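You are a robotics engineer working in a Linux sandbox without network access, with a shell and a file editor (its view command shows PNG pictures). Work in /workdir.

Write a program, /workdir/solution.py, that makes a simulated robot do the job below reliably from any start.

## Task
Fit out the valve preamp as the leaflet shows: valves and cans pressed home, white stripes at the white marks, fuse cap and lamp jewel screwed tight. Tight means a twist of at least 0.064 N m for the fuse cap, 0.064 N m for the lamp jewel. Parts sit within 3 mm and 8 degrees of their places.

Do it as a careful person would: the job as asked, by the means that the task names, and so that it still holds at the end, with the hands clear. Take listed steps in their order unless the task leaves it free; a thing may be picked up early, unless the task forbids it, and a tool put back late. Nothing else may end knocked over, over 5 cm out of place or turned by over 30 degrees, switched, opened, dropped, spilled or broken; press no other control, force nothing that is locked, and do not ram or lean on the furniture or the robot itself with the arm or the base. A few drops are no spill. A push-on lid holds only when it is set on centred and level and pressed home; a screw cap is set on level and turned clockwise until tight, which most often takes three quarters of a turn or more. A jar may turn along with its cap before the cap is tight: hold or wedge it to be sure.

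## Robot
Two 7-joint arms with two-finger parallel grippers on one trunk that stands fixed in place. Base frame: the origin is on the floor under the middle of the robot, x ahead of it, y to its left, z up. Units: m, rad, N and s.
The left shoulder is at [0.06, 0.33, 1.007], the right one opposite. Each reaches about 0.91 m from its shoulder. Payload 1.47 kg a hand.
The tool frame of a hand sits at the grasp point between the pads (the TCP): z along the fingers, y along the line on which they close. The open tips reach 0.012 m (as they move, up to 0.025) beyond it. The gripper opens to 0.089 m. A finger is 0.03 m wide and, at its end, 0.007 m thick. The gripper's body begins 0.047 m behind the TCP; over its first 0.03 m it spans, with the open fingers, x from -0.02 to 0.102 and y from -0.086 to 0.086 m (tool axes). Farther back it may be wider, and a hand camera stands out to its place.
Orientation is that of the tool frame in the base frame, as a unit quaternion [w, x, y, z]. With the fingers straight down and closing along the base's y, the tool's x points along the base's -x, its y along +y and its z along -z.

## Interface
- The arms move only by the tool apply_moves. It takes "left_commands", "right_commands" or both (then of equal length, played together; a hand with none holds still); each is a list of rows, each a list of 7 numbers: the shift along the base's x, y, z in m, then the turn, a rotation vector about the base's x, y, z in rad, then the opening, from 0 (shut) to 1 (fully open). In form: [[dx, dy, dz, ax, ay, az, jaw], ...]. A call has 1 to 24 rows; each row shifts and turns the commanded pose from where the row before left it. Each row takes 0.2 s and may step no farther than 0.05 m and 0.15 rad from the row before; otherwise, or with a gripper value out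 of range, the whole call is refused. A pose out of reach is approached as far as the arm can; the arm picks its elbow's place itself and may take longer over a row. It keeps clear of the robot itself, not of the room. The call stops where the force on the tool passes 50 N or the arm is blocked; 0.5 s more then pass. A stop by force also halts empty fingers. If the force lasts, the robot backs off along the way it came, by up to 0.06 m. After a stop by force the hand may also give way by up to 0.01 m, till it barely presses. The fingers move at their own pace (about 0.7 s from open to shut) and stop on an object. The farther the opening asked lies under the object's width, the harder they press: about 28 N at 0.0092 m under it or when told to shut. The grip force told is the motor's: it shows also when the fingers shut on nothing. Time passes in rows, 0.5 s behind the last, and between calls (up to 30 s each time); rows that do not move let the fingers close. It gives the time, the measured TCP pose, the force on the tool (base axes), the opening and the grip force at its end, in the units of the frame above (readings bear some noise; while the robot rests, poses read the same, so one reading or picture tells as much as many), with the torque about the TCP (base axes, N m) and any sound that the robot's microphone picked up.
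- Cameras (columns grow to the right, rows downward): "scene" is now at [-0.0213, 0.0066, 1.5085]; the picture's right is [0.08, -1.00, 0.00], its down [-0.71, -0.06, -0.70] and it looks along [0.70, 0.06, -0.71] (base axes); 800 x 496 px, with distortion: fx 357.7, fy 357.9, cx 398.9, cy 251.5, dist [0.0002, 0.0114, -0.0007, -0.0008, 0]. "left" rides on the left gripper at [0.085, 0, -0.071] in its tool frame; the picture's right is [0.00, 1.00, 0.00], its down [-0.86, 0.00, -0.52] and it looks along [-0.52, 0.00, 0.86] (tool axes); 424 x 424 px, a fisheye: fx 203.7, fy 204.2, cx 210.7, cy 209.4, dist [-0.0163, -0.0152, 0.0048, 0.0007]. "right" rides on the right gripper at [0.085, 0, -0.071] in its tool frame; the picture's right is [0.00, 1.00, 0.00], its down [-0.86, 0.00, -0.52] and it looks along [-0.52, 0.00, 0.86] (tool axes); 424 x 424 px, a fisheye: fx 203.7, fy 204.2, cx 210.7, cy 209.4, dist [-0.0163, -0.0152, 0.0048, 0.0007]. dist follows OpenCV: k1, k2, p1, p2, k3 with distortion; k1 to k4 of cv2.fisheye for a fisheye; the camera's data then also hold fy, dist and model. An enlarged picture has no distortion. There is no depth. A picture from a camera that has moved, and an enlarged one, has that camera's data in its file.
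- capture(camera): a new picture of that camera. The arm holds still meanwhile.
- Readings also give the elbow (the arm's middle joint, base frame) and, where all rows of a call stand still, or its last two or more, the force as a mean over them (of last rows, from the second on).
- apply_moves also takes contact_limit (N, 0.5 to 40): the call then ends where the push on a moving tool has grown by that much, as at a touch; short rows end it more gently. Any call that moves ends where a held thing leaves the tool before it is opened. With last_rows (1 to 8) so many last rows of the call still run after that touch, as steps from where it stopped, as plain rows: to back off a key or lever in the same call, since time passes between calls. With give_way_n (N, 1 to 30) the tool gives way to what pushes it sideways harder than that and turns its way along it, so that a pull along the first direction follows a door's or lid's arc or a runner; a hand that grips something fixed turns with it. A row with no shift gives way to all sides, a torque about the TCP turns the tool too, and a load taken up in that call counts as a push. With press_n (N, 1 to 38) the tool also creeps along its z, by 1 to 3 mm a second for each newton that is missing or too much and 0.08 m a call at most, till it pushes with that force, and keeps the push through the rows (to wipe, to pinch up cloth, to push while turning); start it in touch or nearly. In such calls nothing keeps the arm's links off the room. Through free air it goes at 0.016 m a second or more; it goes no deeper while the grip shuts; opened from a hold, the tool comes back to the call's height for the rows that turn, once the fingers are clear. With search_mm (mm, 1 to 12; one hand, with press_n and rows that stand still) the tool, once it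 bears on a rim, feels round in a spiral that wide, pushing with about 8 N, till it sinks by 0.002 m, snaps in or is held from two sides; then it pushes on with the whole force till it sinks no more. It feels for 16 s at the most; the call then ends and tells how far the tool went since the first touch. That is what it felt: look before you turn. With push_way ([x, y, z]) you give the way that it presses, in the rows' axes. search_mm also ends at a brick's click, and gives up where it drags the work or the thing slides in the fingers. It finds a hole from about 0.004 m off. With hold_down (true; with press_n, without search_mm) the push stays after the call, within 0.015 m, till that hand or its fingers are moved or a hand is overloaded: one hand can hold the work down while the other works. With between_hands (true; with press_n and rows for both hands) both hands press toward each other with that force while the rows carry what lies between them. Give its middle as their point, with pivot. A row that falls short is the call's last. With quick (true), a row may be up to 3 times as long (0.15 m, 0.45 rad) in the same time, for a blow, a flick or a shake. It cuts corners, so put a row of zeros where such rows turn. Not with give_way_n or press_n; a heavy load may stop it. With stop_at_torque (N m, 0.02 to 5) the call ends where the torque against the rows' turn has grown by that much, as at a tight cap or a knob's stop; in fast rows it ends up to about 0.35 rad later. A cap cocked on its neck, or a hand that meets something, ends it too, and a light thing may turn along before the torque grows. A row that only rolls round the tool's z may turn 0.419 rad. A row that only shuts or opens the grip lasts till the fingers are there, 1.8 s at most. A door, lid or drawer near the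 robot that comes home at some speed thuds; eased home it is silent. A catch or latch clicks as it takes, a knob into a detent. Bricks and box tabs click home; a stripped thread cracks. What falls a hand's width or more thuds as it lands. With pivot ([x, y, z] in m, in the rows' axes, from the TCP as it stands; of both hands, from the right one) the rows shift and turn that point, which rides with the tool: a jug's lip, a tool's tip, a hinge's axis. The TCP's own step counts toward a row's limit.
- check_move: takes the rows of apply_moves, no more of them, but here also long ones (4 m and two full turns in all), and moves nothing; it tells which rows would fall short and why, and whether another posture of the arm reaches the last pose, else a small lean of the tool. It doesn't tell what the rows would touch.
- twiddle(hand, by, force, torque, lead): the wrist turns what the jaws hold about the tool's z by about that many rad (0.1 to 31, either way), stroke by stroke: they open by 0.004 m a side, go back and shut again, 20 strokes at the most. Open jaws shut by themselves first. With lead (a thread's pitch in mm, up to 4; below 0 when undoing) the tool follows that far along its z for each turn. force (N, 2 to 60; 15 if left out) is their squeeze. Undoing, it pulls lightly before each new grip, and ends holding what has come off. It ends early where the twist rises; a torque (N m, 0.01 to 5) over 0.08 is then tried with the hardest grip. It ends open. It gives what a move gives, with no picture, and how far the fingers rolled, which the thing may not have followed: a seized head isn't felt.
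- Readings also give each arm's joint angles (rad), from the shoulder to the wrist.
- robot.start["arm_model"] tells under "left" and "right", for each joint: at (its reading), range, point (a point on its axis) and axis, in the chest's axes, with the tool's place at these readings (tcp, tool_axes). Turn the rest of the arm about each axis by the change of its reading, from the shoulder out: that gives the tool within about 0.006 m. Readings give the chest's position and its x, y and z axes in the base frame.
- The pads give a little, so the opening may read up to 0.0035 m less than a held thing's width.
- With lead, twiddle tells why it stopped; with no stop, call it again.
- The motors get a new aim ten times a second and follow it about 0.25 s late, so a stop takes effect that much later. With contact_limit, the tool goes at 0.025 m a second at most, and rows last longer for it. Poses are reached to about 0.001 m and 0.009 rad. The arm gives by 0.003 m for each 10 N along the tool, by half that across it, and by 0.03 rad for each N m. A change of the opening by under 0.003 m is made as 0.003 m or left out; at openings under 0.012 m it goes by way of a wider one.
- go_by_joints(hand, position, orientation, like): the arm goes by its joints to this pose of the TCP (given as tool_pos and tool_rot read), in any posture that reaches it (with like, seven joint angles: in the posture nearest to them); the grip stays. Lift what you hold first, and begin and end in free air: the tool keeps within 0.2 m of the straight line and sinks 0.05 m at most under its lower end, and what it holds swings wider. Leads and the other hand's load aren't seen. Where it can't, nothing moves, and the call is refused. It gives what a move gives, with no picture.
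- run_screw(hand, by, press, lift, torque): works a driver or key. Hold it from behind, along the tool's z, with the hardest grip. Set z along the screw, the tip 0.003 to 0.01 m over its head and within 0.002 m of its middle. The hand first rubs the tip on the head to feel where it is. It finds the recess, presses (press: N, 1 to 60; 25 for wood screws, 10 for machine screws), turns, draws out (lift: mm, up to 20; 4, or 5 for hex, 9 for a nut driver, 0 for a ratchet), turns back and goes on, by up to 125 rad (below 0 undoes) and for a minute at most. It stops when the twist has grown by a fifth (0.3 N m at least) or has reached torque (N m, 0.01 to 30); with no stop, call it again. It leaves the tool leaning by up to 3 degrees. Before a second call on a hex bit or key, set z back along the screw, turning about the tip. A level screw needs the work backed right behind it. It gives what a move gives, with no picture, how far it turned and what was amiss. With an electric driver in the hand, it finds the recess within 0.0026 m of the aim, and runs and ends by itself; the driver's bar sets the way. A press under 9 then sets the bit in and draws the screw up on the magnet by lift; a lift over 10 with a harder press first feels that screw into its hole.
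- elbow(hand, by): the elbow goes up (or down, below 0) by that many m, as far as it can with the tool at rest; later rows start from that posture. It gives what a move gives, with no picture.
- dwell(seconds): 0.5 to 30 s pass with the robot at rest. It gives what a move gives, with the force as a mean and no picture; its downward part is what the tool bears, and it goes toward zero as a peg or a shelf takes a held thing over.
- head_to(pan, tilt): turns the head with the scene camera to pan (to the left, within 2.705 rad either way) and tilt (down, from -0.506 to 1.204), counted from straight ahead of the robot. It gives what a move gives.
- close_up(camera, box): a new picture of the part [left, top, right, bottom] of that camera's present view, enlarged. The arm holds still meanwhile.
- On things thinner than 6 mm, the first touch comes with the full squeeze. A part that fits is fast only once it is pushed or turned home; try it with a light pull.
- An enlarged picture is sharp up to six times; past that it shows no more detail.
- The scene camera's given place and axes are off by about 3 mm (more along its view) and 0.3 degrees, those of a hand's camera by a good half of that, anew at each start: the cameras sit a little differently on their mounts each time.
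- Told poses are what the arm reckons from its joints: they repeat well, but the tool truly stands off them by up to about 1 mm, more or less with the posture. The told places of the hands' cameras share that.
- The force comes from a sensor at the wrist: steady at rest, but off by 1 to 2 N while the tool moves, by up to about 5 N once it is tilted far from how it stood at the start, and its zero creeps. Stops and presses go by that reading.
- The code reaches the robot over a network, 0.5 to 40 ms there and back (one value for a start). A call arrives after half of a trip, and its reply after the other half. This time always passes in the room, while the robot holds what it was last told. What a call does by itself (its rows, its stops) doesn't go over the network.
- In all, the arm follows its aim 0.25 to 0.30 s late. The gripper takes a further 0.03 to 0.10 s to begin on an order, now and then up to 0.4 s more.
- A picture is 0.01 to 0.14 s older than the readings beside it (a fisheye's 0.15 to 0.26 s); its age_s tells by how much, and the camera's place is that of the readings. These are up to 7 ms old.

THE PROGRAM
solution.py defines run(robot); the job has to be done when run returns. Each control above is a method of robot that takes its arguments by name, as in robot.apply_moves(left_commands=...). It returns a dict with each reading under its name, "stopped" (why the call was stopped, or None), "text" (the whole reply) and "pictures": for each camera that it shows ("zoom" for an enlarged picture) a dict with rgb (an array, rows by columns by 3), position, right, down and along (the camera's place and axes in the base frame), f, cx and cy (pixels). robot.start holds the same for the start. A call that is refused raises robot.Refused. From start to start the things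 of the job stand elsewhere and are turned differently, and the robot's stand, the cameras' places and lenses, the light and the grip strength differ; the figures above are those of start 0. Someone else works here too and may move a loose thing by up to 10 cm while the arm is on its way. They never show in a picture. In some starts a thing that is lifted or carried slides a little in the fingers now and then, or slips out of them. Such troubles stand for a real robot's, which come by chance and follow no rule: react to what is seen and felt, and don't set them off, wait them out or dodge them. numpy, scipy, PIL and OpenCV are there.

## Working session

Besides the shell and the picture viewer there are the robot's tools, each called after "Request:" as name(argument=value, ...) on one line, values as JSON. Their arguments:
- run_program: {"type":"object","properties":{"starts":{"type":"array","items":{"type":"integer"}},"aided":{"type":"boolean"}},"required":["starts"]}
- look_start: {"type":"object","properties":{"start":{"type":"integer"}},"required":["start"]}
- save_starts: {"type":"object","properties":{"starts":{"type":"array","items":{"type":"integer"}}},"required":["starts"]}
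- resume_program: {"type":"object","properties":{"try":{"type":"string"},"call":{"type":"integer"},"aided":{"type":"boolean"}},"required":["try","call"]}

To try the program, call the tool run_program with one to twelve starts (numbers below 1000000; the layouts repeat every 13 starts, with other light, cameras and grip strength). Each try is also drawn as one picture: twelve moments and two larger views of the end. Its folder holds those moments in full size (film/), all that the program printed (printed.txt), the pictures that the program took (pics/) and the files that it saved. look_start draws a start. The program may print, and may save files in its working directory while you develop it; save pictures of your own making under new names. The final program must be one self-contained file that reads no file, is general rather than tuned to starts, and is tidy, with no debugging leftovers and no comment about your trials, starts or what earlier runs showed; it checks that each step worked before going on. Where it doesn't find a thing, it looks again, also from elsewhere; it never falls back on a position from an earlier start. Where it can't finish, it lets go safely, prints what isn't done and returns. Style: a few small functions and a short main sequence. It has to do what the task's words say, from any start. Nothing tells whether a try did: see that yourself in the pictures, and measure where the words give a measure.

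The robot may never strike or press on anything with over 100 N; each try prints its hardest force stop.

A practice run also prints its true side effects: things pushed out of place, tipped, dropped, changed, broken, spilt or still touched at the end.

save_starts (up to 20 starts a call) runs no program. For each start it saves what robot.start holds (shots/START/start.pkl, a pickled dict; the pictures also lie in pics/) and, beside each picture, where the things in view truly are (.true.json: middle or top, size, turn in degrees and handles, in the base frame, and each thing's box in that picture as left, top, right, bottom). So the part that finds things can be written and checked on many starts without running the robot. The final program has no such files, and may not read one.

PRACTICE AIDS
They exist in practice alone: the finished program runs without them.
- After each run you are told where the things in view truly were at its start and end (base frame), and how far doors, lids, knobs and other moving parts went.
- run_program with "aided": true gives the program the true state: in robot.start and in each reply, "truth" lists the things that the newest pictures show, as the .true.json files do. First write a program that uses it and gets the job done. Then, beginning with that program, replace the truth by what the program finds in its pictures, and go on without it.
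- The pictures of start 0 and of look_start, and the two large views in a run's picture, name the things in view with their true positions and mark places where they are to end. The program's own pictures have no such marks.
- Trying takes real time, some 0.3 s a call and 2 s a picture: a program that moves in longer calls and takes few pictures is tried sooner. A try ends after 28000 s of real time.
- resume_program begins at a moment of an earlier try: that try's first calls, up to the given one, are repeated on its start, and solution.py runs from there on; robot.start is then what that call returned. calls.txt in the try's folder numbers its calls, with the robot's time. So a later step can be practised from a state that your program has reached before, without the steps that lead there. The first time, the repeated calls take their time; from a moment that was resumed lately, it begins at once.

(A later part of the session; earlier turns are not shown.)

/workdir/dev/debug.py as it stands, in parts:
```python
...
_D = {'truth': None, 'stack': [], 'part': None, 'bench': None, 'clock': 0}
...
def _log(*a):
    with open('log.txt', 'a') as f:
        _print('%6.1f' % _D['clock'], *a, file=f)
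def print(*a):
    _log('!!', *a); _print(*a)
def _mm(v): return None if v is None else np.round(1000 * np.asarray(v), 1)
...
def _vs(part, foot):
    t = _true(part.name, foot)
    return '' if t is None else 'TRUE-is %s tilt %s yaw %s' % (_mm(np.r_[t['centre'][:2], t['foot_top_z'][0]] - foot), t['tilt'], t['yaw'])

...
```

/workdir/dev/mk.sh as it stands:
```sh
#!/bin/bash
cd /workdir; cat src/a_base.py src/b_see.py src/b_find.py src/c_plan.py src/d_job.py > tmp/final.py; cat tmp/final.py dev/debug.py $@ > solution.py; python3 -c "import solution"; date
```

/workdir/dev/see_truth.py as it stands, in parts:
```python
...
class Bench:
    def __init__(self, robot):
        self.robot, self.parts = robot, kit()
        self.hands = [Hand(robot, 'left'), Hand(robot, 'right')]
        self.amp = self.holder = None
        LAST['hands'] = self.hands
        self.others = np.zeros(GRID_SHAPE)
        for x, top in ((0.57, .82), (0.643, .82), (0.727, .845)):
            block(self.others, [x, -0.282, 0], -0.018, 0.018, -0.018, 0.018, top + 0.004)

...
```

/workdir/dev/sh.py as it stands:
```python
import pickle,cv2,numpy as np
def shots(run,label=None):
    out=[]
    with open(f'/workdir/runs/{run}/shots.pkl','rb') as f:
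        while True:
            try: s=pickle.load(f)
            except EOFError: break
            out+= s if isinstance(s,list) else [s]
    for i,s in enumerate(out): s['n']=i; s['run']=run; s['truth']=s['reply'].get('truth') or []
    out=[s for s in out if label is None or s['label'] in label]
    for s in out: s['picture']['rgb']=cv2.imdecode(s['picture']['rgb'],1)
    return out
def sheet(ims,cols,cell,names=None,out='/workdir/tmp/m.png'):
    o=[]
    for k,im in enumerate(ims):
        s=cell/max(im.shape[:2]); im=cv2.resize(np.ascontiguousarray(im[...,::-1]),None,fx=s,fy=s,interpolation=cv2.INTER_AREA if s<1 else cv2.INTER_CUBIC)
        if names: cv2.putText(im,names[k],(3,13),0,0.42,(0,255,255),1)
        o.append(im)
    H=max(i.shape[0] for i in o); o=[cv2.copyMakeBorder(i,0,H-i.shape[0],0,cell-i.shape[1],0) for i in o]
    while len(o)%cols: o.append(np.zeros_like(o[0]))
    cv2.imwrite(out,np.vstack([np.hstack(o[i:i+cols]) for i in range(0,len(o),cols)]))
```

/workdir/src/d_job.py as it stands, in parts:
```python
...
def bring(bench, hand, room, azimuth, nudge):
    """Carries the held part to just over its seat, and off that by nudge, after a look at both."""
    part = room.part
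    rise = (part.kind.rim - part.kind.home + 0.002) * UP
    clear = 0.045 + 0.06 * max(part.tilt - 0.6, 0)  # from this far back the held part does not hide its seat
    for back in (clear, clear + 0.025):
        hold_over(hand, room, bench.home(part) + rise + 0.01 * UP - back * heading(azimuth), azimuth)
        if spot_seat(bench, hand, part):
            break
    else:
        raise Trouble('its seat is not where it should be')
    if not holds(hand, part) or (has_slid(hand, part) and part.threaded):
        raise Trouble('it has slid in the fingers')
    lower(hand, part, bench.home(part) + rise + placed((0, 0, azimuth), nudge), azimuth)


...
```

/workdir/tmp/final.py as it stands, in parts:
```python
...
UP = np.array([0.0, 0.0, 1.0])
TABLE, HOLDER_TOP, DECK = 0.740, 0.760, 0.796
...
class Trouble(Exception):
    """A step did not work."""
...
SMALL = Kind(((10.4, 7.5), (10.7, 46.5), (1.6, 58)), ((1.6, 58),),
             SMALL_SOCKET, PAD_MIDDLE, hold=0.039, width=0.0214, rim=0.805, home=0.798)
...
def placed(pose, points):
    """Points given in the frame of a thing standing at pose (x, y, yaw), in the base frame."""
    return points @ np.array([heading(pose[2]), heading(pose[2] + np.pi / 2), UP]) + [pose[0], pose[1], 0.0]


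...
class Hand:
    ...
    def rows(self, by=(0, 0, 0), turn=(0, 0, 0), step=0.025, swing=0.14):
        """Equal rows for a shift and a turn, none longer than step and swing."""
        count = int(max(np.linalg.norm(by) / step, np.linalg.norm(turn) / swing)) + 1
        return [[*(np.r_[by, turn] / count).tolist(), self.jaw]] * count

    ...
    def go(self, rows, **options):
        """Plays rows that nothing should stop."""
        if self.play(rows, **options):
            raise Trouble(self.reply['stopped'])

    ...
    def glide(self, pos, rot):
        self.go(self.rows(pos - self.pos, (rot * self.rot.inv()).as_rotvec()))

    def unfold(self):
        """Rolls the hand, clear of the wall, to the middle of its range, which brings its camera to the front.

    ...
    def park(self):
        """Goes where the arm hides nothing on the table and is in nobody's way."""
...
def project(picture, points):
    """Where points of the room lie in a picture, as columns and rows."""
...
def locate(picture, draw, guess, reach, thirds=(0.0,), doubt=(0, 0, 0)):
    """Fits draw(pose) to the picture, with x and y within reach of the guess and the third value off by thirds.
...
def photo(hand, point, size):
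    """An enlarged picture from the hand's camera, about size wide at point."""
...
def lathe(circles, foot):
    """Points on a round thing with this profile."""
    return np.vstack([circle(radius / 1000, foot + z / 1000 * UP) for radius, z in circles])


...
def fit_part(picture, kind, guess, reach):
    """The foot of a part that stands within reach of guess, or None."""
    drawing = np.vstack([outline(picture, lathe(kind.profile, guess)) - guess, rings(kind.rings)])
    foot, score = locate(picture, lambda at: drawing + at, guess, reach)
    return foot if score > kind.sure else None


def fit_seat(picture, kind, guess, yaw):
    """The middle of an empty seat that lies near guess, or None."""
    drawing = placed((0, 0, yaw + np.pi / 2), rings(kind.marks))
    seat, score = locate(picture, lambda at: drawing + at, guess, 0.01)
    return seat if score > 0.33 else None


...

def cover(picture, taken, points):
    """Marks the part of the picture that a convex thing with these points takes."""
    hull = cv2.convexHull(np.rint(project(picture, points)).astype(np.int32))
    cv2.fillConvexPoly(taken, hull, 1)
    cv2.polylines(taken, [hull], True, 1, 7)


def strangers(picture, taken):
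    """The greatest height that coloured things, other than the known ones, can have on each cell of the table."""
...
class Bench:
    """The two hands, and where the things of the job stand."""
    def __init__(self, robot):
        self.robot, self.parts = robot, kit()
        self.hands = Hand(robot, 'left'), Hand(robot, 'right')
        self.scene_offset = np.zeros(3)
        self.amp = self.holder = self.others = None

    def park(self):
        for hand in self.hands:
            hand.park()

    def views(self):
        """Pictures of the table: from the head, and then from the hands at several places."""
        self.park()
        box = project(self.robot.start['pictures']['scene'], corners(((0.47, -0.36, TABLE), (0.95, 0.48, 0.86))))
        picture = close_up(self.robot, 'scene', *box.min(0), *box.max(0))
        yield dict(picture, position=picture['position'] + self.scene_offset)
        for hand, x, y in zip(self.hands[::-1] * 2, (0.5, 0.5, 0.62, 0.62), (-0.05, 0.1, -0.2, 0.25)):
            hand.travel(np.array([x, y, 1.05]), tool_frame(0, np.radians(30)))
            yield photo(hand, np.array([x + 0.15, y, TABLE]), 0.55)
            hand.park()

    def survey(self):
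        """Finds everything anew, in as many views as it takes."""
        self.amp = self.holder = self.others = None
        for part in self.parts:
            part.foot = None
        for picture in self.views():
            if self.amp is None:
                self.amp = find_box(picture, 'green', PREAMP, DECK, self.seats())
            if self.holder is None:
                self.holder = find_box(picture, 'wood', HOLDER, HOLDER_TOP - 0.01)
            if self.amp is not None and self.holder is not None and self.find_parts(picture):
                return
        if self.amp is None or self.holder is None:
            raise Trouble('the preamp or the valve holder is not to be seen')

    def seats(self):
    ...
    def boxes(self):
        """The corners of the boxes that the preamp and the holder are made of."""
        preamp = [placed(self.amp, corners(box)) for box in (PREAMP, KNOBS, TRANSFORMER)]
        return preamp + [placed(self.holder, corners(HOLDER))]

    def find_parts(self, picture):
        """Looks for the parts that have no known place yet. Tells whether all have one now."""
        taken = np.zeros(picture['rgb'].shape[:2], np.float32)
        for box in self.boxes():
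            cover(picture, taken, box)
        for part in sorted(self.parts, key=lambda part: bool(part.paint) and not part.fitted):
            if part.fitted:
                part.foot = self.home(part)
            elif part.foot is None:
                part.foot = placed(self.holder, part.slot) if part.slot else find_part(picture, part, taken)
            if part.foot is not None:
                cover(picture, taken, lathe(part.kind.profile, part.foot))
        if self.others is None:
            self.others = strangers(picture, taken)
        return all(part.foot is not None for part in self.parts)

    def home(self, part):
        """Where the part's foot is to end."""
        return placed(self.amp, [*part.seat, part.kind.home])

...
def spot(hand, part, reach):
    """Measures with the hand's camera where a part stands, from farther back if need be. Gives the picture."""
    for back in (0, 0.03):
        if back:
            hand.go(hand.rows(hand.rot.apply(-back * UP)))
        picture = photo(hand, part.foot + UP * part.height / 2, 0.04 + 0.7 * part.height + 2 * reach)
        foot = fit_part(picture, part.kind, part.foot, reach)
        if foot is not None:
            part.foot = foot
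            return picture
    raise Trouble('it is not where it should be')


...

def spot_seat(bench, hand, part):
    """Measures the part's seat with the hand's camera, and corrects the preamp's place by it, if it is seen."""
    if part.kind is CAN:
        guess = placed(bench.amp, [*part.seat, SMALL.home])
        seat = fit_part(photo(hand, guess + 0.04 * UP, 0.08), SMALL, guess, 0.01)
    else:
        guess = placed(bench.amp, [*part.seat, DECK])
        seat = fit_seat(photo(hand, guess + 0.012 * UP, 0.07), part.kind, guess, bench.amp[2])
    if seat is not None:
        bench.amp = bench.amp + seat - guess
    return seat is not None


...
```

Request:
resume_program(try="056_start404", call=346)

```text
start 404: the program ran to its end; ended at 414 s after 0 calls; force stops 1, the hardest at 50 N; side effects: none; picture: runs/059_start404/film.png
truly, at the start (base frame, m): valve preamp middle [0.811, 0.031, 0.797], turned -91.0 degrees; output valve middle [0.728, 0.343, 0.799], turned -52.0 degrees; rectifier valve middle [0.707, 0.274, 0.789], turned -157.0 degrees; small valve middle [0.644, 0.293, 0.782], turned -107.0 degrees; small valve middle [0.664, 0.362, 0.782], turned -107.0 degrees; small valve middle [0.607, 0.379, 0.782], turned -107.0 degrees; shield can middle [0.693, -0.159, 0.772], turned -103.0 degrees; shield can middle [0.623, -0.22, 0.772], turned -111.0 degrees; shield can middle [0.648, -0.093, 0.772], turned -101.0 degrees; fuse cap middle [0.693, -0.229, 0.753], turned -115.0 degrees; lamp jewel middle [0.551, -0.168, 0.752], turned -108.0 degrees; door lever middle [0.339, 0.522, 1.021], turned to -0.0 degrees (shut 0.0, open 40.0); valve holder middle [0.658, 0.326, 0.75], turned -107.0 degrees; tall block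 middle [0.57, -0.282, 0.78], turned -94.0 degrees; tall block middle [0.643, -0.282, 0.78], turned -87.0 degrees; short block middle [0.563, -0.356, 0.755], turned -86.0 degrees
truly, at the end (base frame, m): valve preamp middle [0.811, 0.031, 0.797], turned -91.0 degrees; fuse middle [0.586, 0.31, 0.761], turned -107.0 degrees; output valve middle [0.852, 0.13, 0.85], turned -91.0 degrees; rectifier valve middle [0.851, 0.052, 0.84], turned -91.0 degrees; small valve middle [0.777, 0.037, 0.827], turned -125.0 degrees; small valve middle [0.778, 0.151, 0.827], turned -134.0 degrees; small valve middle [0.778, 0.094, 0.827], turned -140.0 degrees; shield can middle [0.693, -0.159, 0.772], turned -103.0 degrees; shield can middle [0.623, -0.22, 0.772], turned -111.0 degrees; shield can middle [0.648, -0.093, 0.772], turned -101.0 degrees; fuse cap middle [0.693, -0.229, 0.753], turned -115.0 degrees; lamp jewel middle [0.551, -0.168, 0.752], turned -108.0 degrees; tall block middle [0.57, -0.282, 0.78], turned -94.0 degrees; door lever middle [0.339, 0.522, 1.021], turned to -0.0 degrees (shut 0.0, open 40.0); tall block middle [0.643, -0.282, 0.78], turned -87.0 degrees; valve holder middle [0.658, 0.326, 0.75], turned -107.0 degrees
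truly, parts that move: door lever turns from 0 (shut) to 40 (open) degrees: -0 at the start, -0 to -0 on the way, -0 at the end
None [('left_tool_pos', [0.4544, 0.1643, 1.0508]), ('left_ft_force', [0.4, 0.3, -0.2]), ('left_width', 0.0121), ('right_tool_pos', [0.4932, -0.0427, 1.0561]), ('right_ft_force', [-0.2, 0.0, 0.2]), ('right_width', 0.0889)]
```

View /workdir/tmp/v407.png

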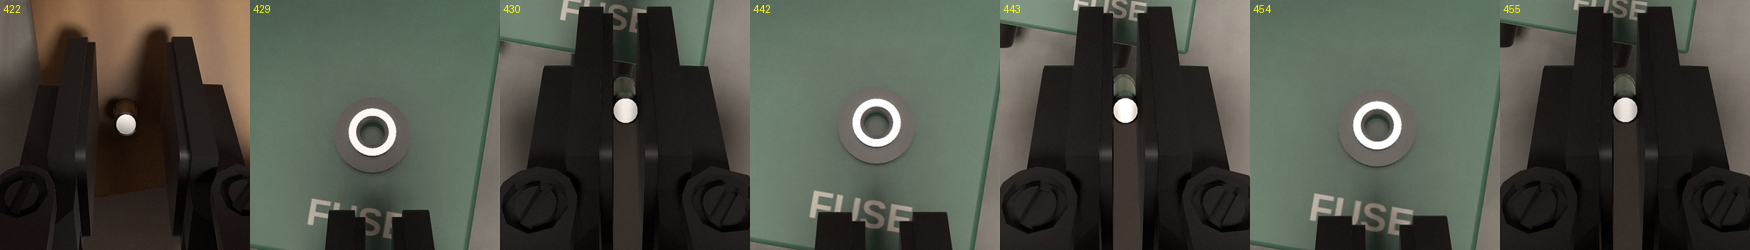

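```bash
cd /workdir && python3 - <<'E'
def sub(p, old, new):
    s=open(p).read(); assert s.count(old)==1,(p,old[:40],s.count(old)); open(p,'w').write(s.replace(old,new))
import glob
def anyfile(old,new):
    fs=[p for p in glob.glob('src/*.py') if p.split('/')[-1] in ('a_base.py','b_see.py','b_find.py','c_plan.py','d_job.py') and old in open(p).read()]
    assert len(fs)==1,(fs,old[:50]); sub(fs[0],old,new)

anyfile("""            yield photo(hand, np.array([x + 0.15, y, TABLE]), 0.55)
            hand.park()
""","""            picture = photo(hand, np.array([x + 0.15, y, TABLE]), 0.55)
            hand.park()
            yield picture
""")
anyfile("""        self.amp = self.holder = self.others = None
        for part in self.parts:
            part.foot = None
        for picture in self.views():
""","""        self.amp = self.holder = None
        for part in self.parts:
            part.foot = None
        for picture in self.views():
""")
anyfile("""            if self.amp is not None and self.holder is not None and self.find_parts(picture):
                return
        if self.amp is None or self.holder is None:
            raise Trouble('the preamp or the valve holder is not to be seen')
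""","""            if self.amp is not None and self.holder is not None:
                overview = overview or picture
                if self.find_parts(picture):
                    break
        if overview is None:
            raise Trouble('the preamp or the valve holder is not to be seen')
        self.others = strangers(overview, self.taken(overview))
""")
anyfile("""        self.amp = self.holder = None
        for part in self.parts:
""","""        self.amp = self.holder = overview = None
        for part in self.parts:
""")
anyfile("""    def find_parts(self, picture):
        \"\"\"Looks for the parts that have no known place yet. Tells whether all have one now.\"\"\"
        taken = np.zeros(picture['rgb'].shape[:2], np.float32)
        for box in self.boxes():
            cover(picture, taken, box)
        for part in sorted(self.parts, key=lambda part: bool(part.paint) and not part.fitted):
            if part.fitted:
                part.foot = self.home(part)
            elif part.foot is None:
                part.foot = placed(self.holder, part.slot) if part.slot else find_part(picture, part, taken)
            if part.foot is not None:
                cover(picture, taken, lathe(part.kind.profile, part.foot))
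        if self.others is None:
            self.others = strangers(picture, taken)
        return all(part.foot is not None for part in self.parts)
""","""    def taken(self, picture):
        \"\"\"A mask of what the things with a known place take of a picture.\"\"\"
        mask = np.zeros(picture['rgb'].shape[:2], np.float32)
        parts = [lathe(part.kind.profile, part.foot) for part in self.parts if part.foot is not None]
        for points in self.boxes() + parts:
            hull = cv2.convexHull(np.rint(project(picture, points)).astype(np.int32))
            cv2.fillConvexPoly(mask, hull, 1)
            cv2.polylines(mask, [hull], True, 1, 7)
        return mask

    def find_parts(self, picture):
        \"\"\"Looks for the parts that have no known place yet. Tells whether all have one now.\"\"\"
        for part in self.parts:
            if part.fitted or part.slot:
                part.foot = self.home(part) if part.fitted else placed(self.holder, part.slot)
        for part in self.parts:
            if part.foot is None:
                part.foot = find_part(picture, part, self.taken(picture))
        return all(part.foot is not None for part in self.parts)
""")
anyfile("""def cover(picture, taken, points):
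    \"\"\"Marks the part of the picture that a convex thing with these points takes.\"\"\"
    hull = cv2.convexHull(np.rint(project(picture, points)).astype(np.int32))
    cv2.fillConvexPoly(taken, hull, 1)
    cv2.polylines(taken, [hull], True, 1, 7)


""","")
anyfile("""        self.go(self.rows(pos - self.pos, (rot * self.rot.inv()).as_rotvec()))
""","""        self.go(self.rows(pos - self.pos, (rot * self.rot.inv()).as_rotvec()))
        if np.linalg.norm(pos - self.pos) > 0.015:
            raise Trouble('the arm does not get there')
""")
E
cat > dev/blind.py <<'E'


# ======== fault injection: the first views of a survey miss things
_rng = np.random.default_rng()
_views, _find_part, _find_box = Bench.views, find_part, find_box
def views(self):
    _D['miss'] = int(_rng.choice([1, 1, 2, 2, 3, 4])); _D['boxes'] = _rng.random() < 0.3
    loose = [p.name for p in self.parts if p.paint and not p.fitted]
    _D['hide'] = loose[0] if _rng.random() < 0.6 else loose[int(_rng.integers(len(loose)))]
    if _D['boxes']: _D['miss'] = min(_D['miss'], 2)
    _log('  BLIND', _D['miss'], 'boxes' if _D['boxes'] else _D['hide'])
    for i, picture in enumerate(_views(self)):
        _D['view'] = i
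        if i: _log('   view', i, 'force', self.hands[0].force, self.hands[1].force)
        yield picture
Bench.views = views
def find_part(picture, part, taken):
    if part.name == _D['hide'] and _D['view'] < _D['miss']: return None
    r = _find_part(picture, part, taken)
    if _D['view']: _log('   found', part.name, _mm(r), r is not None and _vs(part, r))
    return r
def find_box(picture, paint, *a):
    if _D['boxes'] and _D['view'] < _D['miss']: return None
    r = _find_box(picture, paint, *a)
    if _D['view']: _log('   box', paint, r)
    return r
E
bash dev/mk.sh dev/blind.py; awk 'length>120' tmp/final.py; wc -l tmp/final.py
```

```text
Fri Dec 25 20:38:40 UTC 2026
1167 tmp/final.py
```

Request:
run_program(starts=[404,420,423,425], aided=true)

```text
start 404: the program ran to its end; ended at 1249 s after 830 calls; force stops 0; side effects: none; picture: runs/060_start404/film.png
truly, at the start (base frame, m): valve preamp middle [0.811, 0.031, 0.797], turned -91.0 degrees; output valve middle [0.728, 0.343, 0.799], turned -52.0 degrees; rectifier valve middle [0.707, 0.274, 0.789], turned -157.0 degrees; small valve middle [0.644, 0.293, 0.782], turned -107.0 degrees; small valve middle [0.664, 0.362, 0.782], turned -107.0 degrees; small valve middle [0.607, 0.379, 0.782], turned -107.0 degrees; shield can middle [0.693, -0.159, 0.772], turned -103.0 degrees; shield can middle [0.623, -0.22, 0.772], turned -111.0 degrees; shield can middle [0.648, -0.093, 0.772], turned -101.0 degrees; fuse cap middle [0.693, -0.229, 0.753], turned -115.0 degrees; lamp jewel middle [0.551, -0.168, 0.752], turned -108.0 degrees; door lever middle [0.339, 0.522, 1.021], turned to -0.0 degrees (shut 0.0, open 40.0); valve holder middle [0.658, 0.326, 0.75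], turned -107.0 degrees; tall block middle [0.57, -0.282, 0.78], turned -94.0 degrees; tall block middle [0.643, -0.282, 0.78], turned -87.0 degrees; short block middle [0.563, -0.356, 0.755], turned -86.0 degrees
truly, at the end (base frame, m): valve preamp middle [0.81, 0.031, 0.797], turned -91.0 degrees; output valve middle [0.852, 0.13, 0.85], turned -91.0 degrees; rectifier valve middle [0.851, 0.052, 0.84], turned -91.0 degrees; small valve middle [0.776, 0.037, 0.827], turned -125.0 degrees; small valve middle [0.778, 0.151, 0.827], turned -134.0 degrees; small valve middle [0.777, 0.094, 0.827], turned -140.0 degrees; shield can middle [0.778, 0.151, 0.828], turned -90.0 degrees; shield can middle [0.777, 0.094, 0.828], turned -14.0 degrees; shield can middle [0.776, 0.037, 0.828], turned -107.0 degrees; fuse cap middle [0.774, -0.084, 0.82], turned -65.0 degrees; lamp jewel middle [0.775, -0.024, 0.812], turned -132.0 degrees; door lever middle [0.339, 0.522, 1.021], turned to -0.0 degrees (shut 0.0, open 40.0); door middle [0.05, 0.522, 0.999], turned to 0.0 degrees (shut 0.0, open 100.0); tall block middle [0.57, -0.282, 0.78], turned -94.0 degrees; short block middle [0.563, -0.356, 0.755], turned -86.0 degrees; short block middle [0.563, -0.428, 0.755], turned -91.0 degrees
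truly, parts that move: door lever turns from 0 (shut) to 40 (open) degrees: -0 at the start, -0 to -0 on the way, -0 at the end; door turns from 0 (shut) to 100 (open) degrees: 0 at the start, 0 to 0 on the way, 0 at the end
valve V2: it is not where it should be
lamp jewel: it is not to be seen
lamp jewel: it is not to be seen
fuse cap: the fingers met something on their way down
Done.

start 420: the program ran to its end; ended at 1249 s after 835 calls; force stops 0; side effects: none; picture: runs/060_start420/film.png
truly, at the start (base frame, m): valve preamp middle [0.797, -0.038, 0.797], turned -100.0 degrees; output valve middle [0.708, 0.28, 0.799], turned -65.0 degrees; rectifier valve middle [0.672, 0.218, 0.789], turned -170.0 degrees; small valve middle [0.615, 0.251, 0.782], turned -120.0 degrees; small valve middle [0.651, 0.313, 0.782], turned -120.0 degrees; small valve middle [0.599, 0.343, 0.782], turned -120.0 degrees; shield can middle [0.554, -0.051, 0.772], turned -116.0 degrees; shield can middle [0.629, -0.162, 0.772], turned -70.0 degrees; shield can middle [0.583, 0.024, 0.772], turned -121.0 degrees; fuse cap middle [0.618, -0.075, 0.753], turned -79.0 degrees; lamp jewel middle [0.524, -0.19, 0.752], turned -85.0 degrees; door lever middle [0.339, 0.522, 1.021], turned to -0.0 degrees (shut 0.0, open 40.0); tall block middle [0.57, -0.282, 0.78], turned -94.0 degrees; tall block middle [0.643, -0.282, 0.78], turned -87.0 degrees; short block middle [0.563, -0.356, 0.755], turned -86.0 degrees; medium block middle [0.646, -0.356, 0.767], turned -94.0 degrees
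truly, at the end (base frame, m): valve preamp middle [0.797, -0.038, 0.797], turned -100.0 degrees; output valve middle [0.854, 0.053, 0.85], turned -101.0 degrees; rectifier valve middle [0.841, -0.024, 0.84], turned -100.0 degrees; small valve middle [0.764, -0.026, 0.827], turned -140.0 degrees; small valve middle [0.785, 0.086, 0.827], turned -148.0 degrees; small valve middle [0.774, 0.03, 0.827], turned -155.0 degrees; shield can middle [0.784, 0.086, 0.828], turned -101.0 degrees; shield can middle [0.774, 0.03, 0.828], turned -35.0 degrees; shield can middle [0.764, -0.026, 0.828], turned -97.0 degrees; fuse cap middle [0.743, -0.146, 0.82], turned -108.0 degrees; lamp jewel middle [0.754, -0.087, 0.812], turned -98.0 degrees; door lever middle [0.339, 0.522, 1.021], turned to -0.0 degrees (shut 0.0, open 40.0); door middle [0.05, 0.522, 0.999], turned to 0.0 degrees (shut 0.0, open 100.0); tall block middle [0.57, -0.282, 0.78], turned -94.0 degrees; short block middle [0.563, -0.356, 0.755], turned -86.0 degrees; short block middle [0.563, -0.428, 0.755], turned -91.0 degrees
truly, parts that move: door lever turns from 0 (shut) to 40 (open) degrees: -0 at the start, -0 to -0 on the way, -0 at the end; door turns from 0 (shut) to 100 (open) degrees: 0 at the start, 0 to 0 on the way, 0 at the end
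Done.

start 423: the program ran to its end; ended at 1264 s after 839 calls; force stops 0; side effects: none; picture: runs/060_start423/film.png
truly, at the start (base frame, m): valve preamp middle [0.779, 0.023, 0.797], turned -88.0 degrees; output valve middle [0.708, 0.346, 0.799], turned -28.0 degrees; rectifier valve middle [0.717, 0.275, 0.789], turned -133.0 degrees; small valve middle [0.652, 0.266, 0.782], turned -83.0 degrees; small valve middle [0.642, 0.337, 0.782], turned -83.0 degrees; small valve middle [0.583, 0.329, 0.782], turned -83.0 degrees; shield can middle [0.561, -0.065, 0.772], turned -111.0 degrees; shield can middle [0.527, -0.15, 0.772], turned -90.0 degrees; shield can middle [0.588, -0.007, 0.772], turned -51.0 degrees; fuse cap middle [0.711, -0.172, 0.753], turned -58.0 degrees; lamp jewel middle [0.578, -0.202, 0.752], turned -100.0 degrees; door lever middle [0.339, 0.522, 1.021], turned to -0.0 degrees (shut 0.0, open 40.0); tall block middle [0.57, -0.282, 0.78], turned -94.0 degrees; valve holder middle [0.651, 0.302, 0.75], turned -83.0 degrees; door middle [0.05, 0.522, 0.999], turned to 0.0 degrees (shut 0.0, open 100.0); tall block middle [0.643, -0.282, 0.78], turned -87.0 degrees
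truly, at the end (base frame, m): valve preamp middle [0.779, 0.023, 0.797], turned -89.0 degrees; output valve middle [0.817, 0.124, 0.85], turned -88.0 degrees; rectifier valve middle [0.819, 0.046, 0.84], turned -87.0 degrees; small valve middle [0.745, 0.028, 0.827], turned -111.0 degrees; small valve middle [0.742, 0.142, 0.827], turned -103.0 degrees; small valve middle [0.743, 0.085, 0.827], turned -102.0 degrees; shield can middle [0.742, 0.142, 0.828], turned -100.0 degrees; shield can middle [0.743, 0.085, 0.828], turned -50.0 degrees; shield can middle [0.745, 0.028, 0.828], turned -60.0 degrees; fuse cap middle [0.747, -0.093, 0.82], turned -58.0 degrees; lamp jewel middle [0.746, -0.033, 0.812], turned -81.0 degrees; door lever middle [0.339, 0.522, 1.021], turned to -0.0 degrees (shut 0.0, open 40.0); door middle [0.05, 0.522, 0.999], turned to 0.0 degrees (shut 0.0, open 100.0); tall block middle [0.57, -0.282, 0.78], turned -94.0 degrees; short block middle [0.563, -0.356, 0.755], turned -86.0 degrees; short block middle [0.563, -0.428, 0.755], turned -91.0 degrees
truly, parts that move: door lever turns from 0 (shut) to 40 (open) degrees: -0 at the start, -0 to -0 on the way, -0 at the end; door turns from 0 (shut) to 100 (open) degrees: 0 at the start, 0 to 0 on the way, 0 at the end
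fuse cap: it is not to be seen
Done.

start 425: the program ran to its end; ended at 1459 s after 1119 calls; force stops 0; side effects: none; picture: runs/060_start425/film.png
truly, at the start (base frame, m): valve preamp middle [0.805, -0.004, 0.797], turned -86.0 degrees; output valve middle [0.736, 0.326, 0.799], turned -59.0 degrees; rectifier valve middle [0.708, 0.26, 0.789], turned -164.0 degrees; small valve middle [0.647, 0.287, 0.782], turned -114.0 degrees; small valve middle [0.676, 0.353, 0.782], turned -114.0 degrees; small valve middle [0.621, 0.377, 0.782], turned -114.0 degrees; shield can middle [0.639, -0.133, 0.772], turned -79.0 degrees; shield can middle [0.654, -0.214, 0.772], turned -78.0 degrees; shield can middle [0.635, 0.04, 0.772], turned -106.0 degrees; fuse cap middle [0.56, -0.11, 0.753], turned -69.0 degrees; lamp jewel middle [0.558, -0.175, 0.752], turned -74.0 degrees; door lever middle [0.339, 0.522, 1.021], turned to -0.0 degrees (shut 0.0, open 40.0); tall block middle [0.57, -0.282, 0.78], turned -94.0 degrees; tall block middle [0.643, -0.282, 0.78], turned -87.0 degrees; short block middle [0.563, -0.356, 0.755], turned -86.0 degrees; extra tall block middle [0.727, -0.278, 0.792], turned -94.0 degrees
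truly, at the end (base frame, m): valve preamp middle [0.804, -0.003, 0.797], turned -87.0 degrees; output valve middle [0.84, 0.099, 0.85], turned -87.0 degrees; rectifier valve middle [0.844, 0.021, 0.84], turned -87.0 degrees; small valve middle [0.77, 0.0, 0.827], turned -134.0 degrees; small valve middle [0.764, 0.114, 0.827], turned -133.0 degrees; small valve middle [0.767, 0.058, 0.827], turned -144.0 degrees; shield can middle [0.764, 0.115, 0.828], turned -37.0 degrees; shield can middle [0.767, 0.058, 0.828], turned 18.0 degrees; shield can middle [0.77, 0.001, 0.828], turned -118.0 degrees; fuse cap middle [0.555, -0.107, 0.753], turned -79.0 degrees; lamp jewel middle [0.773, -0.06, 0.812], turned -112.0 degrees; door lever middle [0.339, 0.522, 1.021], turned to -0.0 degrees (shut 0.0, open 40.0); door middle [0.05, 0.522, 0.999], turned to 0.0 degrees (shut 0.0, open 100.0); tall block middle [0.57, -0.282, 0.78], turned -94.0 degrees; short block middle [0.563, -0.356, 0.755], turned -86.0 degrees; short block middle [0.563, -0.428, 0.755], turned -91.0 degrees
truly, parts that move: door lever turns from 0 (shut) to 40 (open) degrees: -0 at the start, -0 to -0 on the way, -0 at the end; door turns from 0 (shut) to 100 (open) degrees: 0 at the start, 0 to 0 on the way, 0 at the end
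yellow can: the fingers met something on their way down
fuse: it does not go into its holder
fuse cap: its seat is not where it should be
fuse cap: it has been put back
fuse cap: its seat is not where it should be
fuse cap: it has been put back
fuse cap: its seat is not where it should be
fuse cap: it has been put back
fuse cap: its seat is not where it should be
fuse cap: it has been put back
fuse cap: its seat is not where it should be
fuse cap: it has been put back
Not done: fuse cap
```

```bash
cd /workdir && awk '/== fuse call/{f=1} f' runs/060_start425/log.txt | grep -v -E "press z|relax z|screw_down|regrip|is_tight z|view [0-9]" | cut -c1-210 | head -64
```

```text
 683.1 == fuse call 550
 683.1   BLIND 2 fuse cap
 698.7    found fuse cap [ 558.7 -109.6  740. ] TRUE-is [ 1.3 -0.4  0. ] tilt 0 yaw -69.0
 698.7   survey amp [ 0.7933 -0.0061 -1.5128] holder [ 0.6603  0.3124 -1.9894] [('lamp', [550.0, -176.0]), ('fuse', [559.0, -110.0])]
 698.7   grip right [40. 50.  6.] 
 709.2    take fit score 0.70 [5.3 5.7] TRUE-is [-0.5 -0.3  0. ] tilt 0 yaw -113.0
 713.6    take fit score 0.66 [ 0.  -0.3] TRUE-is [-0.6  0.1  0. ] tilt 0 yaw -113.0
 721.2   seat score 0.35 [9.6 3. ]
 721.2   held [-0.7  0.  -0.  -0. ] score 0.90 w 0.0061 ('TRUE', array([-0.7,  0.4,  0.8]), 'tilt', 0, 'yaw-amp', -70)
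 728.9 !! fuse: it does not go into its holder
 732.9   seat score 0.74 [ 2.2 -0.9]
 732.9   held [-0.7  0.  -0.  -0. ] score 0.90 w 0.0061 ('TRUE', array([-0.6,  0.6,  0.6]), 'tilt', 0, 'yaw-amp', -71)
 744.3 == lamp jewel call 605
 744.3   BLIND 2 boxes
 758.5    box green [ 0.8024 -0.002  -1.5236]
 758.5    box wood [ 0.6645  0.3185 -1.9819]
 758.5    found lamp jewel [ 556.2 -175.3  740. ] TRUE-is [1.8 0.3 0. ] tilt 0 yaw -74.0
 758.5    found fuse cap [ 558.7 -109.6  740. ] TRUE-is [ 1.3 -0.4  0. ] tilt 0 yaw -69.0
 758.5   survey amp [ 0.8024 -0.002  -1.5236] holder [ 0.6645  0.3185 -1.9819] [('lamp', [556.0, -175.0]), ('fuse', [559.0, -110.0])]
 758.5   grip right [45. 17. 11.] 
 768.0    take fit score 0.81 [1.6 0.3] TRUE-is [ 0.2 -0.1  0. ] tilt 0 yaw -74.0
 772.6    take fit score 0.80 [0.2 0.2] TRUE-is [ 0.  -0.3  0. ] tilt 0 yaw -74.0
 778.4    UNLIKE [ 0.75  0.65 -0.39  1.91  0.   -0.14  0.33] [0.759, 0.651, -0.375, 1.909, 0.175, -0.141, 0.171]
 779.5   seat score 0.57 [ 3.8 -2.1]
 779.5   held [-1.4  0.  -0.  -0. ] score 0.70 w 0.0199 ('TRUE', array([-1.8,  0.6,  0.7]), 'tilt', 0, 'yaw-amp', -10)
 783.5        screw z 838.2 [ 1.2 -0.4  1.3] Mz 0.04 w 0.0199 az 11
 788.1   sweep [ 6. 21.] tilt 45
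1176.0   tight True
1176.0   turns 3.07 True
1177.5 == fuse cap call 872
1177.5   BLIND 1 fuse cap
1189.7    found fuse cap None False
1194.8    found fuse cap [ 558.9 -109.9  740. ] TRUE-is [ 1.1 -0.1  0. ] tilt 0 yaw -69.0
1194.8   survey amp [ 0.7922 -0.006  -1.5256] holder [ 0.6605  0.3126 -1.9885] [('fuse', [559.0, -110.0])]
1194.8   grip right [45. 24. 11.] 
1202.7    take fit score 0.76 [1.3 0.6] TRUE-is [-0.2 -0.7  0. ] tilt 0 yaw -69.0
1207.3    take fit score 0.72 [-0.1 -0.2] TRUE-is [-0.1 -0.5  0. ] tilt 0 yaw -69.0
1212.7    UNLIKE [ 0.53  0.52 -0.24  2.05  0.   -0.19  0.17] [0.501, 0.522, -0.18, 2.04, 0.187, -0.192, -0.021]
1213.7   seat score 0.32 [9.8 2.1]
1215.0    UNLIKE [ 0.57  0.47 -0.28  2.15  0.   -0.24  0.17] [0.548, 0.464, -0.211, 2.143, 0.204, -0.232, -0.017]
1216.1   seat score 0.22 [8.7 2. ]
1216.1 !! fuse cap: its seat is not where it should be
1219.2   held [ 0.5  0.  -0.  -0. ] score 0.73 w 0.022 ('TRUE', array([0.1, 0.1, 0.6]), 'tilt', 0, 'yaw-amp', 18)
1228.8 !! fuse cap: it has been put back
1228.8 == fuse cap call 917
1228.8   BLIND 2 fuse cap
1245.3    found fuse cap [ 558.4 -109.1  740. ] TRUE-is [1.6 0.1 0. ] tilt 0 yaw -69.0
1245.3   survey amp [ 0.7923 -0.0059 -1.5267] holder [ 0.6605  0.3124 -1.9888] [('fuse', [558.0, -109.0])]
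1245.3   grip right [45. 24. 11.] 
1254.3    take fit score 0.77 [1.4 0.2] TRUE-is [ 0.2 -0.1  0. ] tilt 0 yaw -69.0
1259.0    take fit score 0.73 [-0.2  0.1] TRUE-is [ 0.4 -0.2  0. ] tilt 0 yaw -69.0
1263.8    UNLIKE [ 0.53  0.52 -0.24  2.05  0.   -0.19  0.17] [0.513, 0.527, -0.188, 2.04, 0.192, -0.197, -0.014]
1264.8   seat score 0.31 [9.7 2.1]
1266.0    UNLIKE [ 0.58  0.47 -0.28  2.15  0.   -0.24  0.17] [0.538, 0.464, -0.201, 2.147, 0.199, -0.241, -0.017]
1267.0   seat score 0.22 [8.8 1.7]
1267.0 !! fuse cap: its seat is not where it should be
1270.2   held [-1.6  0.  -0.  -0. ] score 0.68 w 0.0217 ('TRUE', array([-2. , -0.3,  0.6]), 'tilt', 0, 'yaw-amp', 9)
1270.2 !! slid
1279.5 !! fuse cap: it has been put back
1279.5 == fuse cap call 962
1279.5   BLIND 4 fuse cap
1308.5    found fuse cap [ 557.3 -108.7  740. ] TRUE-is [ 1.7 -0.3  0. ] tilt 0 yaw -79.0
1308.5   survey amp [ 0.7922 -0.0058 -1.5266] holder [ 0.6603  0.3125 -1.9887] [('fuse', [557.0, -109.0])]
1308.5   grip right [45. 24.  6.] 
```

```bash
cd /workdir && cat dev/view.py; grep -h -E "!!|STOP|REFUSED|ELBOW|UNLIKE" runs/060_start404/log.txt | grep -v "screw_down\|regrip" | cut -c1-200; grep -h -E "found .* None" runs/060*/log.txt | awk '{print $3,$4}' | sort | uniq -c; grep -h -E "found .*TRUE" runs/060*/log.txt | wc -l
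```

```text
import sys; sys.path.insert(0,'/workdir/dev')
from sh import *
run,labels,cols,cell=sys.argv[1],sys.argv[2].split(','),int(sys.argv[3]),int(sys.argv[4])
ims=[];n=[]
for r in run.split(','):
  for s in shots(r,labels):
    if len(sys.argv)>5 and not any(k in (s.get('part') or '') for k in sys.argv[5].split(',')): continue
    ims.append(s['picture']['rgb']); n.append(f"{r[-2:]} {s['n']} {s['label']} {s.get('part')}")
sheet(ims,cols,cell,n)
  41.7    ELBOW face_mark/carry [0.0101, 0.35, 1.3001] [0.4634, 0.2645, 1.008] [0.29, -0.358, -0.101, 2.323, -0.084, 1.011, 0.408]
  45.1    UNLIKE [ 1.34  0.01 -1.12  2.37 -0.51  0.43  0.97] [1.0, 0.005, -0.773, 2.374, -0.52, 0.431, 0.981]
 185.3    ELBOW face_mark/carry [0.0009, 0.3488, 1.298] [0.473, 0.3039, 1.0078] [0.201, -0.386, -0.131, 2.368, -0.045, 0.929, 0.234]
 188.8    UNLIKE [ 1.01  0.01 -0.98  2.44 -0.38  0.23  0.62] [0.71, 0.003, -0.679, 2.438, -0.384, 0.23, 0.63]
 338.6 !! valve V2: it is not where it should be
 513.0    UNLIKE [ 1.08 -0.01 -0.77  2.15 -0.42  0.88  1.09] [0.859, -0.007, -0.559, 2.149, -0.419, 0.876, 1.084]
 538.9 !! slid
 694.6 !! lamp jewel: it is not to be seen
 718.6 !! lamp jewel: it is not to be seen
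 743.8    UNLIKE [ 0.83  0.52 -0.42  2.16  0.07 -0.23  0.28] [0.803, 0.51, -0.351, 2.15, 0.283, -0.23, 0.07]
1011.3 !! MOVED ['tall block', array([ 0.643, -0.282,  0.78 ])] [ 0.641 -0.283  0.78 ]
1011.3    STOP fit/take stopped in row 2 (right hand): the force on the tool changed by as muc [0.6874, -0.2313, 0.8024] [-0.5, 0.0, 0.1] [0.0, -0.07, -0.01] 0.0328
1012.5    STOP fit/take stopped in row 1 (right hand): the force on the tool changed by as muc [0.6875, -0.2304, 0.8011] [-0.3, 0.2, 0.8] [-0.03, -0.04, 0.0] 0.0328
1012.5 !! fuse cap: the fingers met something on their way down
1034.8    UNLIKE [ 0.86  0.02 -0.6   2.01 -0.31  0.99  0.98] [0.653, 0.017, -0.396, 2.014, -0.314, 0.99, 0.986]
1248.8 !! Done.
      5 fuse cap
      3 lamp jewel
      4 red can
116
```

```bash
cd /workdir && F='press z|relax z|screw_down|regrip|is_tight z|view [0-9]'; grep -v -E "$F" runs/060_start404/log.txt | grep -B9 -A7 "valve V2: it is not" | cut -c1-190; echo ...; grep -v -E "$F" runs/060_start404/log.txt | grep -B11 -A7 "fuse cap: the fingers" | cut -c1-170; echo ...; grep -v -E "$F" runs/060_start425/log.txt | grep -B12 -A6 "yellow can: the fingers" | cut -c1-190; grep -h -B4 align runs/060_start425/log.txt | cut -c1-120
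```

```text
 328.1    found red can [ 692.3 -159.1  740. ] TRUE-is [0.7 0.1 0. ] tilt 0 yaw -103.0
 328.1    found yellow can [ 622.7 -219.   740. ] TRUE-is [ 0.3 -1.   0. ] tilt 0 yaw -111.0
 328.1    found blue can [647.1 -93.  740. ] TRUE-is [0.9 0.  0. ] tilt 0 yaw -101.0
 328.1    found lamp jewel [ 550.  -167.5  740. ] TRUE-is [ 1.  -0.5  0. ] tilt 0 yaw -108.0
 328.1    found fuse cap [ 691.6 -229.1  740. ] TRUE-is [1.4 0.1 0. ] tilt 0 yaw -115.0
 328.1   survey amp [ 0.8071  0.0301 -1.5979] holder [ 0.6531  0.3107 -1.857 ] [('red', [692.0, -159.0]), ('yellow', [623.0, -219.0]), ('blue', [647.0, -93.0]), ('lamp', [550.0, -168.0]), ('
 328.1   grip left [ 30.   4. -23.] 
 336.6    take fit score 0.14 [6.8 7.8] TRUE-is [ 5.2 15.7  0. ] tilt 0 yaw -106.0
 338.6    take fit score 0.09 [5.9 8.2] TRUE-is [ 5.2 15.7  0. ] tilt 0 yaw -106.0
 338.6 !! valve V2: it is not where it should be
 338.6 == valve V2 call 270
 338.6   BLIND 1 boxes
 347.6    box green [ 0.8094  0.0305 -1.5801]
 347.6    box wood [ 0.658   0.3257 -1.8615]
 347.6    found red can [ 692.5 -159.   740. ] TRUE-is [ 0.5 -0.   0. ] tilt 0 yaw -103.0
 347.6    found yellow can [ 622.8 -218.9  740. ] TRUE-is [ 0.2 -1.1  0. ] tilt 0 yaw -111.0
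 347.6    found blue can [647.4 -92.9 740. ] TRUE-is [ 0.6 -0.1  0. ] tilt 0 yaw -101.0
...
 986.3 == fuse cap call 710
 986.3   BLIND 2 boxes
1000.2    box green [ 0.8069  0.0337 -1.5986]
1000.2    box wood [ 0.6568  0.3288 -1.858 ]
1000.2    found fuse cap [ 690.5 -224.6  740. ] TRUE-is [ 2.5 -4.4  0. ] tilt 0 yaw -115.0
1000.2   survey amp [ 0.8069  0.0337 -1.5986] holder [ 0.6568  0.3288 -1.858 ] [('fuse', [690.0, -225.0])]
1000.2   grip right [45. 14.  4.] 
1008.4    take fit score 0.76 [ 2.2 -4.7] TRUE-is [0.2 0.2 0. ] tilt 0 yaw -115.0
1011.3 !! MOVED ['tall block', array([ 0.643, -0.282,  0.78 ])] [ 0.641 -0.283  0.78 ]
1011.3    STOP fit/take stopped in row 2 (right hand): the force on the tool changed by as muc [0.6874, -0.2313, 0.8024] [-0.5, 0.0, 0.1] [0.0, -0.07, -0.01] 0.0328
1012.5    STOP fit/take stopped in row 1 (right hand): the force on the tool changed by as muc [0.6875, -0.2304, 0.8011] [-0.3, 0.2, 0.8] [-0.03, -0.04, 0.0] 0.0328
1012.5 !! fuse cap: the fingers met something on their way down
1012.5 == fuse cap call 730
1012.5   BLIND 2 fuse cap
1029.9    found fuse cap [ 690.5 -225.   740. ] TRUE-is [ 2.5 -4.   0. ] tilt 0 yaw -115.0
1029.9   survey amp [ 0.8101  0.0322 -1.5943] holder [ 0.6606  0.3286 -1.859 ] [('fuse', [690.0, -225.0])]
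1029.9   grip right [ 45. -46.   4.] 
1034.8    UNLIKE [ 0.86  0.02 -0.6   2.01 -0.31  0.99  0.98] [0.653, 0.017, -0.396, 2.014, -0.314, 0.99, 0.986]
1042.9    take fit score 0.76 [ 2.1 -4.6] TRUE-is [0.4 0.6 0. ] tilt 0 yaw -115.0
...
 535.9   BLIND 2 boxes
 551.8    box green [ 0.8033 -0.0028 -1.5089]
 551.8    box wood [ 0.6646  0.3186 -1.9825]
 551.8    found yellow can [ 652.6 -213.7  740. ] TRUE-is [ 1.4 -0.3  0. ] tilt 0 yaw -78.0
 551.8    found blue can [634.   39.8 740. ] TRUE-is [1.  0.2 0. ] tilt 0 yaw -106.0
 551.8    found lamp jewel [ 556.3 -175.5  740. ] TRUE-is [1.7 0.5 0. ] tilt 0 yaw -74.0
 551.8    found fuse cap [ 559.1 -109.7  740. ] TRUE-is [ 0.9 -0.3  0. ] tilt 0 yaw -69.0
 551.8   survey amp [ 0.8033 -0.0028 -1.5089] holder [ 0.6646  0.3186 -1.9825] [('yellow', [653.0, -214.0]), ('blue', [634.0, 40.0]), ('lamp', [556.0, -176.0]), ('fuse', [559.0, -110.0])]
 551.8   grip right [45. 11. 69.] 
 561.7    take fit score 0.84 [ 1.2 -0.3] TRUE-is [ 0.2 -0.1  0. ] tilt 0 yaw -78.0
 564.9    STOP fit/take stopped in row 3 (right hand): the force on the tool changed by as muc [0.6524, -0.2139, 0.8037] [-0.1, -0.5, 0.1] [0.06, 0.04, 0.03] 0.042
 566.0    STOP fit/take stopped in row 1 (right hand): the force on the tool changed by as muc [0.6521, -0.2139, 0.8033] [-0.1, -0.2, 0.3] [0.04, 0.06, 0.02] 0.042
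 566.0 !! yellow can: the fingers met something on their way down
 566.0 == yellow can call 455
 566.0   BLIND 1 yellow can
 578.7    found yellow can [ 653.9 -213.1  740. ] TRUE-is [ 0.1 -0.9  0. ] tilt 0 yaw -78.0
 578.7   survey amp [ 0.7933 -0.007  -1.5161] holder [ 0.6604  0.3125 -1.9883] [('yellow', [654.0, -213.0]), ('blue', [628.0, 36.0]), ('lamp', [550.0, -176.0]), ('fuse', [552.0, -111.0])]
 578.7   grip right [ 40. -34.  64.] 
 589.7    take fit score 0.80 [ 0.2 -0.8] TRUE-is [-0.1 -0.1  0. ] tilt 0 yaw -78.0
  18.3    found blue can [634.1  39.9 740. ] TRUE-is [0.9 0.1 0. ] tilt 0 yaw -106.0
  18.3    found lamp jewel [ 556.3 -175.1  740. ] TRUE-is [1.7 0.1 0. ] tilt 0 yaw -74.0
  18.3    found fuse cap [ 558.8 -109.7  740. ] TRUE-is [ 1.2 -0.3  0. ] tilt 0 yaw -69.0
  18.3   survey amp [ 0.8033 -0.0041 -1.5084] holder [ 0.6639  0.3178 -1.9885] [('red', [638.0, -132.0]), ('yellow', [65
  25.6 align [ 0.8  0.1 -0. ] 0.5931104740553613
```

```bash
cd /workdir && python3 - <<'E'
import glob,re,collections
out=collections.defaultdict(list)
for f in sorted(glob.glob('runs/03[3-9]*/log.txt')+glob.glob('runs/04*/log.txt')):
    for l in open(f):
        m=re.search(r'== (.*) call',l)
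        if m: part=m.group(1)
        m=re.search(r'seat score ([\d.]+)',l)
        if m: out[part].append(float(m.group(1)))
for k,v in out.items(): print(k,len(v),sorted(v)[:4])
def anyfile(old,new):
    fs=[p for p in ('src/a_base.py','src/b_see.py','src/b_find.py','src/c_plan.py','src/d_job.py') if old in open(p).read()]
    assert len(fs)==1,(fs,old[:50]); s=open(fs[0]).read(); assert s.count(old)==1; open(fs[0],'w').write(s.replace(old,new))
anyfile("""        for picture in self.views():
            if self.amp is None:
""","""        for picture in self.views():
            overview = overview or picture
            if self.amp is None:
""")
anyfile("""            if self.amp is not None and self.holder is not None:
                overview = overview or picture
                if self.find_parts(picture):
                    break
        if overview is None:
""","""            if self.amp is not None and self.holder is not None and self.find_parts(picture):
                break
        if self.amp is None or self.holder is None:
""")
anyfile("""def fit_seat(picture, kind, guess, yaw):
    \"\"\"The middle of an empty seat that lies near guess, or None.\"\"\"
""","""def fit_seat(picture, kind, guess, yaw, reach):
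    \"\"\"The middle of an empty seat that lies within reach of guess, or None.\"\"\"
""")
anyfile("locate(picture, lambda at: drawing + at, guess, 0.01)\n    return seat","locate(picture, lambda at: drawing + at, guess, reach)\n    return seat")
anyfile("""from farther back if need be. Gives the picture.\"\"\"
    for back in (0, 0.03):
        if back:
            hand.go(hand.rows(hand.rot.apply(-back * UP)))
""","""from farther back if need be. Gives the picture.\"\"\"
    for again in (False, True):
        if again:
            hand.go(hand.rows(hand.rot.apply(-0.03 * UP)))
            reach *= 2
""")
anyfile("def spot_seat(bench, hand, part):","def spot_seat(bench, hand, part, reach):")
anyfile("photo(hand, guess + 0.04 * UP, 0.08), SMALL, guess, 0.01)","photo(hand, guess + 0.04 * UP, 0.06 + 2 * reach), SMALL, guess, reach)")
anyfile("photo(hand, guess + 0.012 * UP, 0.07), part.kind, guess, bench.amp[2])","photo(hand, guess + 0.012 * UP, 0.05 + 2 * reach), part.kind, guess, bench.amp[2], reach)")
anyfile("    for back in (clear, clear + 0.025):\n","    for back, reach in ((clear, 0.01), (clear + 0.025, 0.02)):\n")
anyfile("if spot_seat(bench, hand, part):","if spot_seat(bench, hand, part, reach):")
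E
bash dev/mk.sh dev/blind.py; awk 'length>120' tmp/final.py; sed -n '/    def views/,/    def seats/p' tmp/final.py
```

```text
rectifier 38 [0.62, 0.64, 0.66, 0.66]
output valve 38 [0.67, 0.68, 0.69, 0.69]
valve V3 22 [0.71, 0.72, 0.72, 0.74]
valve V2 22 [0.72, 0.72, 0.73, 0.74]
valve V1 22 [0.73, 0.73, 0.73, 0.74]
red can 22 [0.36, 0.36, 0.36, 0.36]
yellow can 22 [0.39, 0.4, 0.42, 0.45]
blue can 22 [0.48, 0.63, 0.63, 0.65]
fuse 23 [0.62, 0.65, 0.66, 0.67]
lamp jewel 25 [0.59, 0.59, 0.6, 0.6]
fuse cap 24 [0.59, 0.59, 0.6, 0.61]
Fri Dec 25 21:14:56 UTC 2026
    def views(self):
        """Pictures of the table: from the head, and then from the hands at several places."""
        self.park()
        box = project(self.robot.start['pictures']['scene'], corners(((0.47, -0.36, TABLE), (0.95, 0.48, 0.86))))
        picture = close_up(self.robot, 'scene', *box.min(0), *box.max(0))
        yield dict(picture, position=picture['position'] + self.scene_offset)
        for hand, x, y in zip(self.hands[::-1] * 2, (0.5, 0.5, 0.62, 0.62), (-0.05, 0.1, -0.2, 0.25)):
            hand.travel(np.array([x, y, 1.05]), tool_frame(0, np.radians(30)))
            picture = photo(hand, np.array([x + 0.15, y, TABLE]), 0.55)
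            hand.park()
            yield picture

    def survey(self):
        """Finds everything anew, in as many views as it takes."""
        self.amp = self.holder = overview = None
        for part in self.parts:
            part.foot = None
        for picture in self.views():
            overview = overview or picture
            if self.amp is None:
                self.amp = find_box(picture, 'green', PREAMP, DECK, self.seats())
            if self.holder is None:
                self.holder = find_box(picture, 'wood', HOLDER, HOLDER_TOP - 0.01)
            if self.amp is not None and self.holder is not None and self.find_parts(picture):
                break
        if self.amp is None or self.holder is None:
            raise Trouble('the preamp or the valve holder is not to be seen')
        self.others = strangers(overview, self.taken(overview))

    def seats(self):
```

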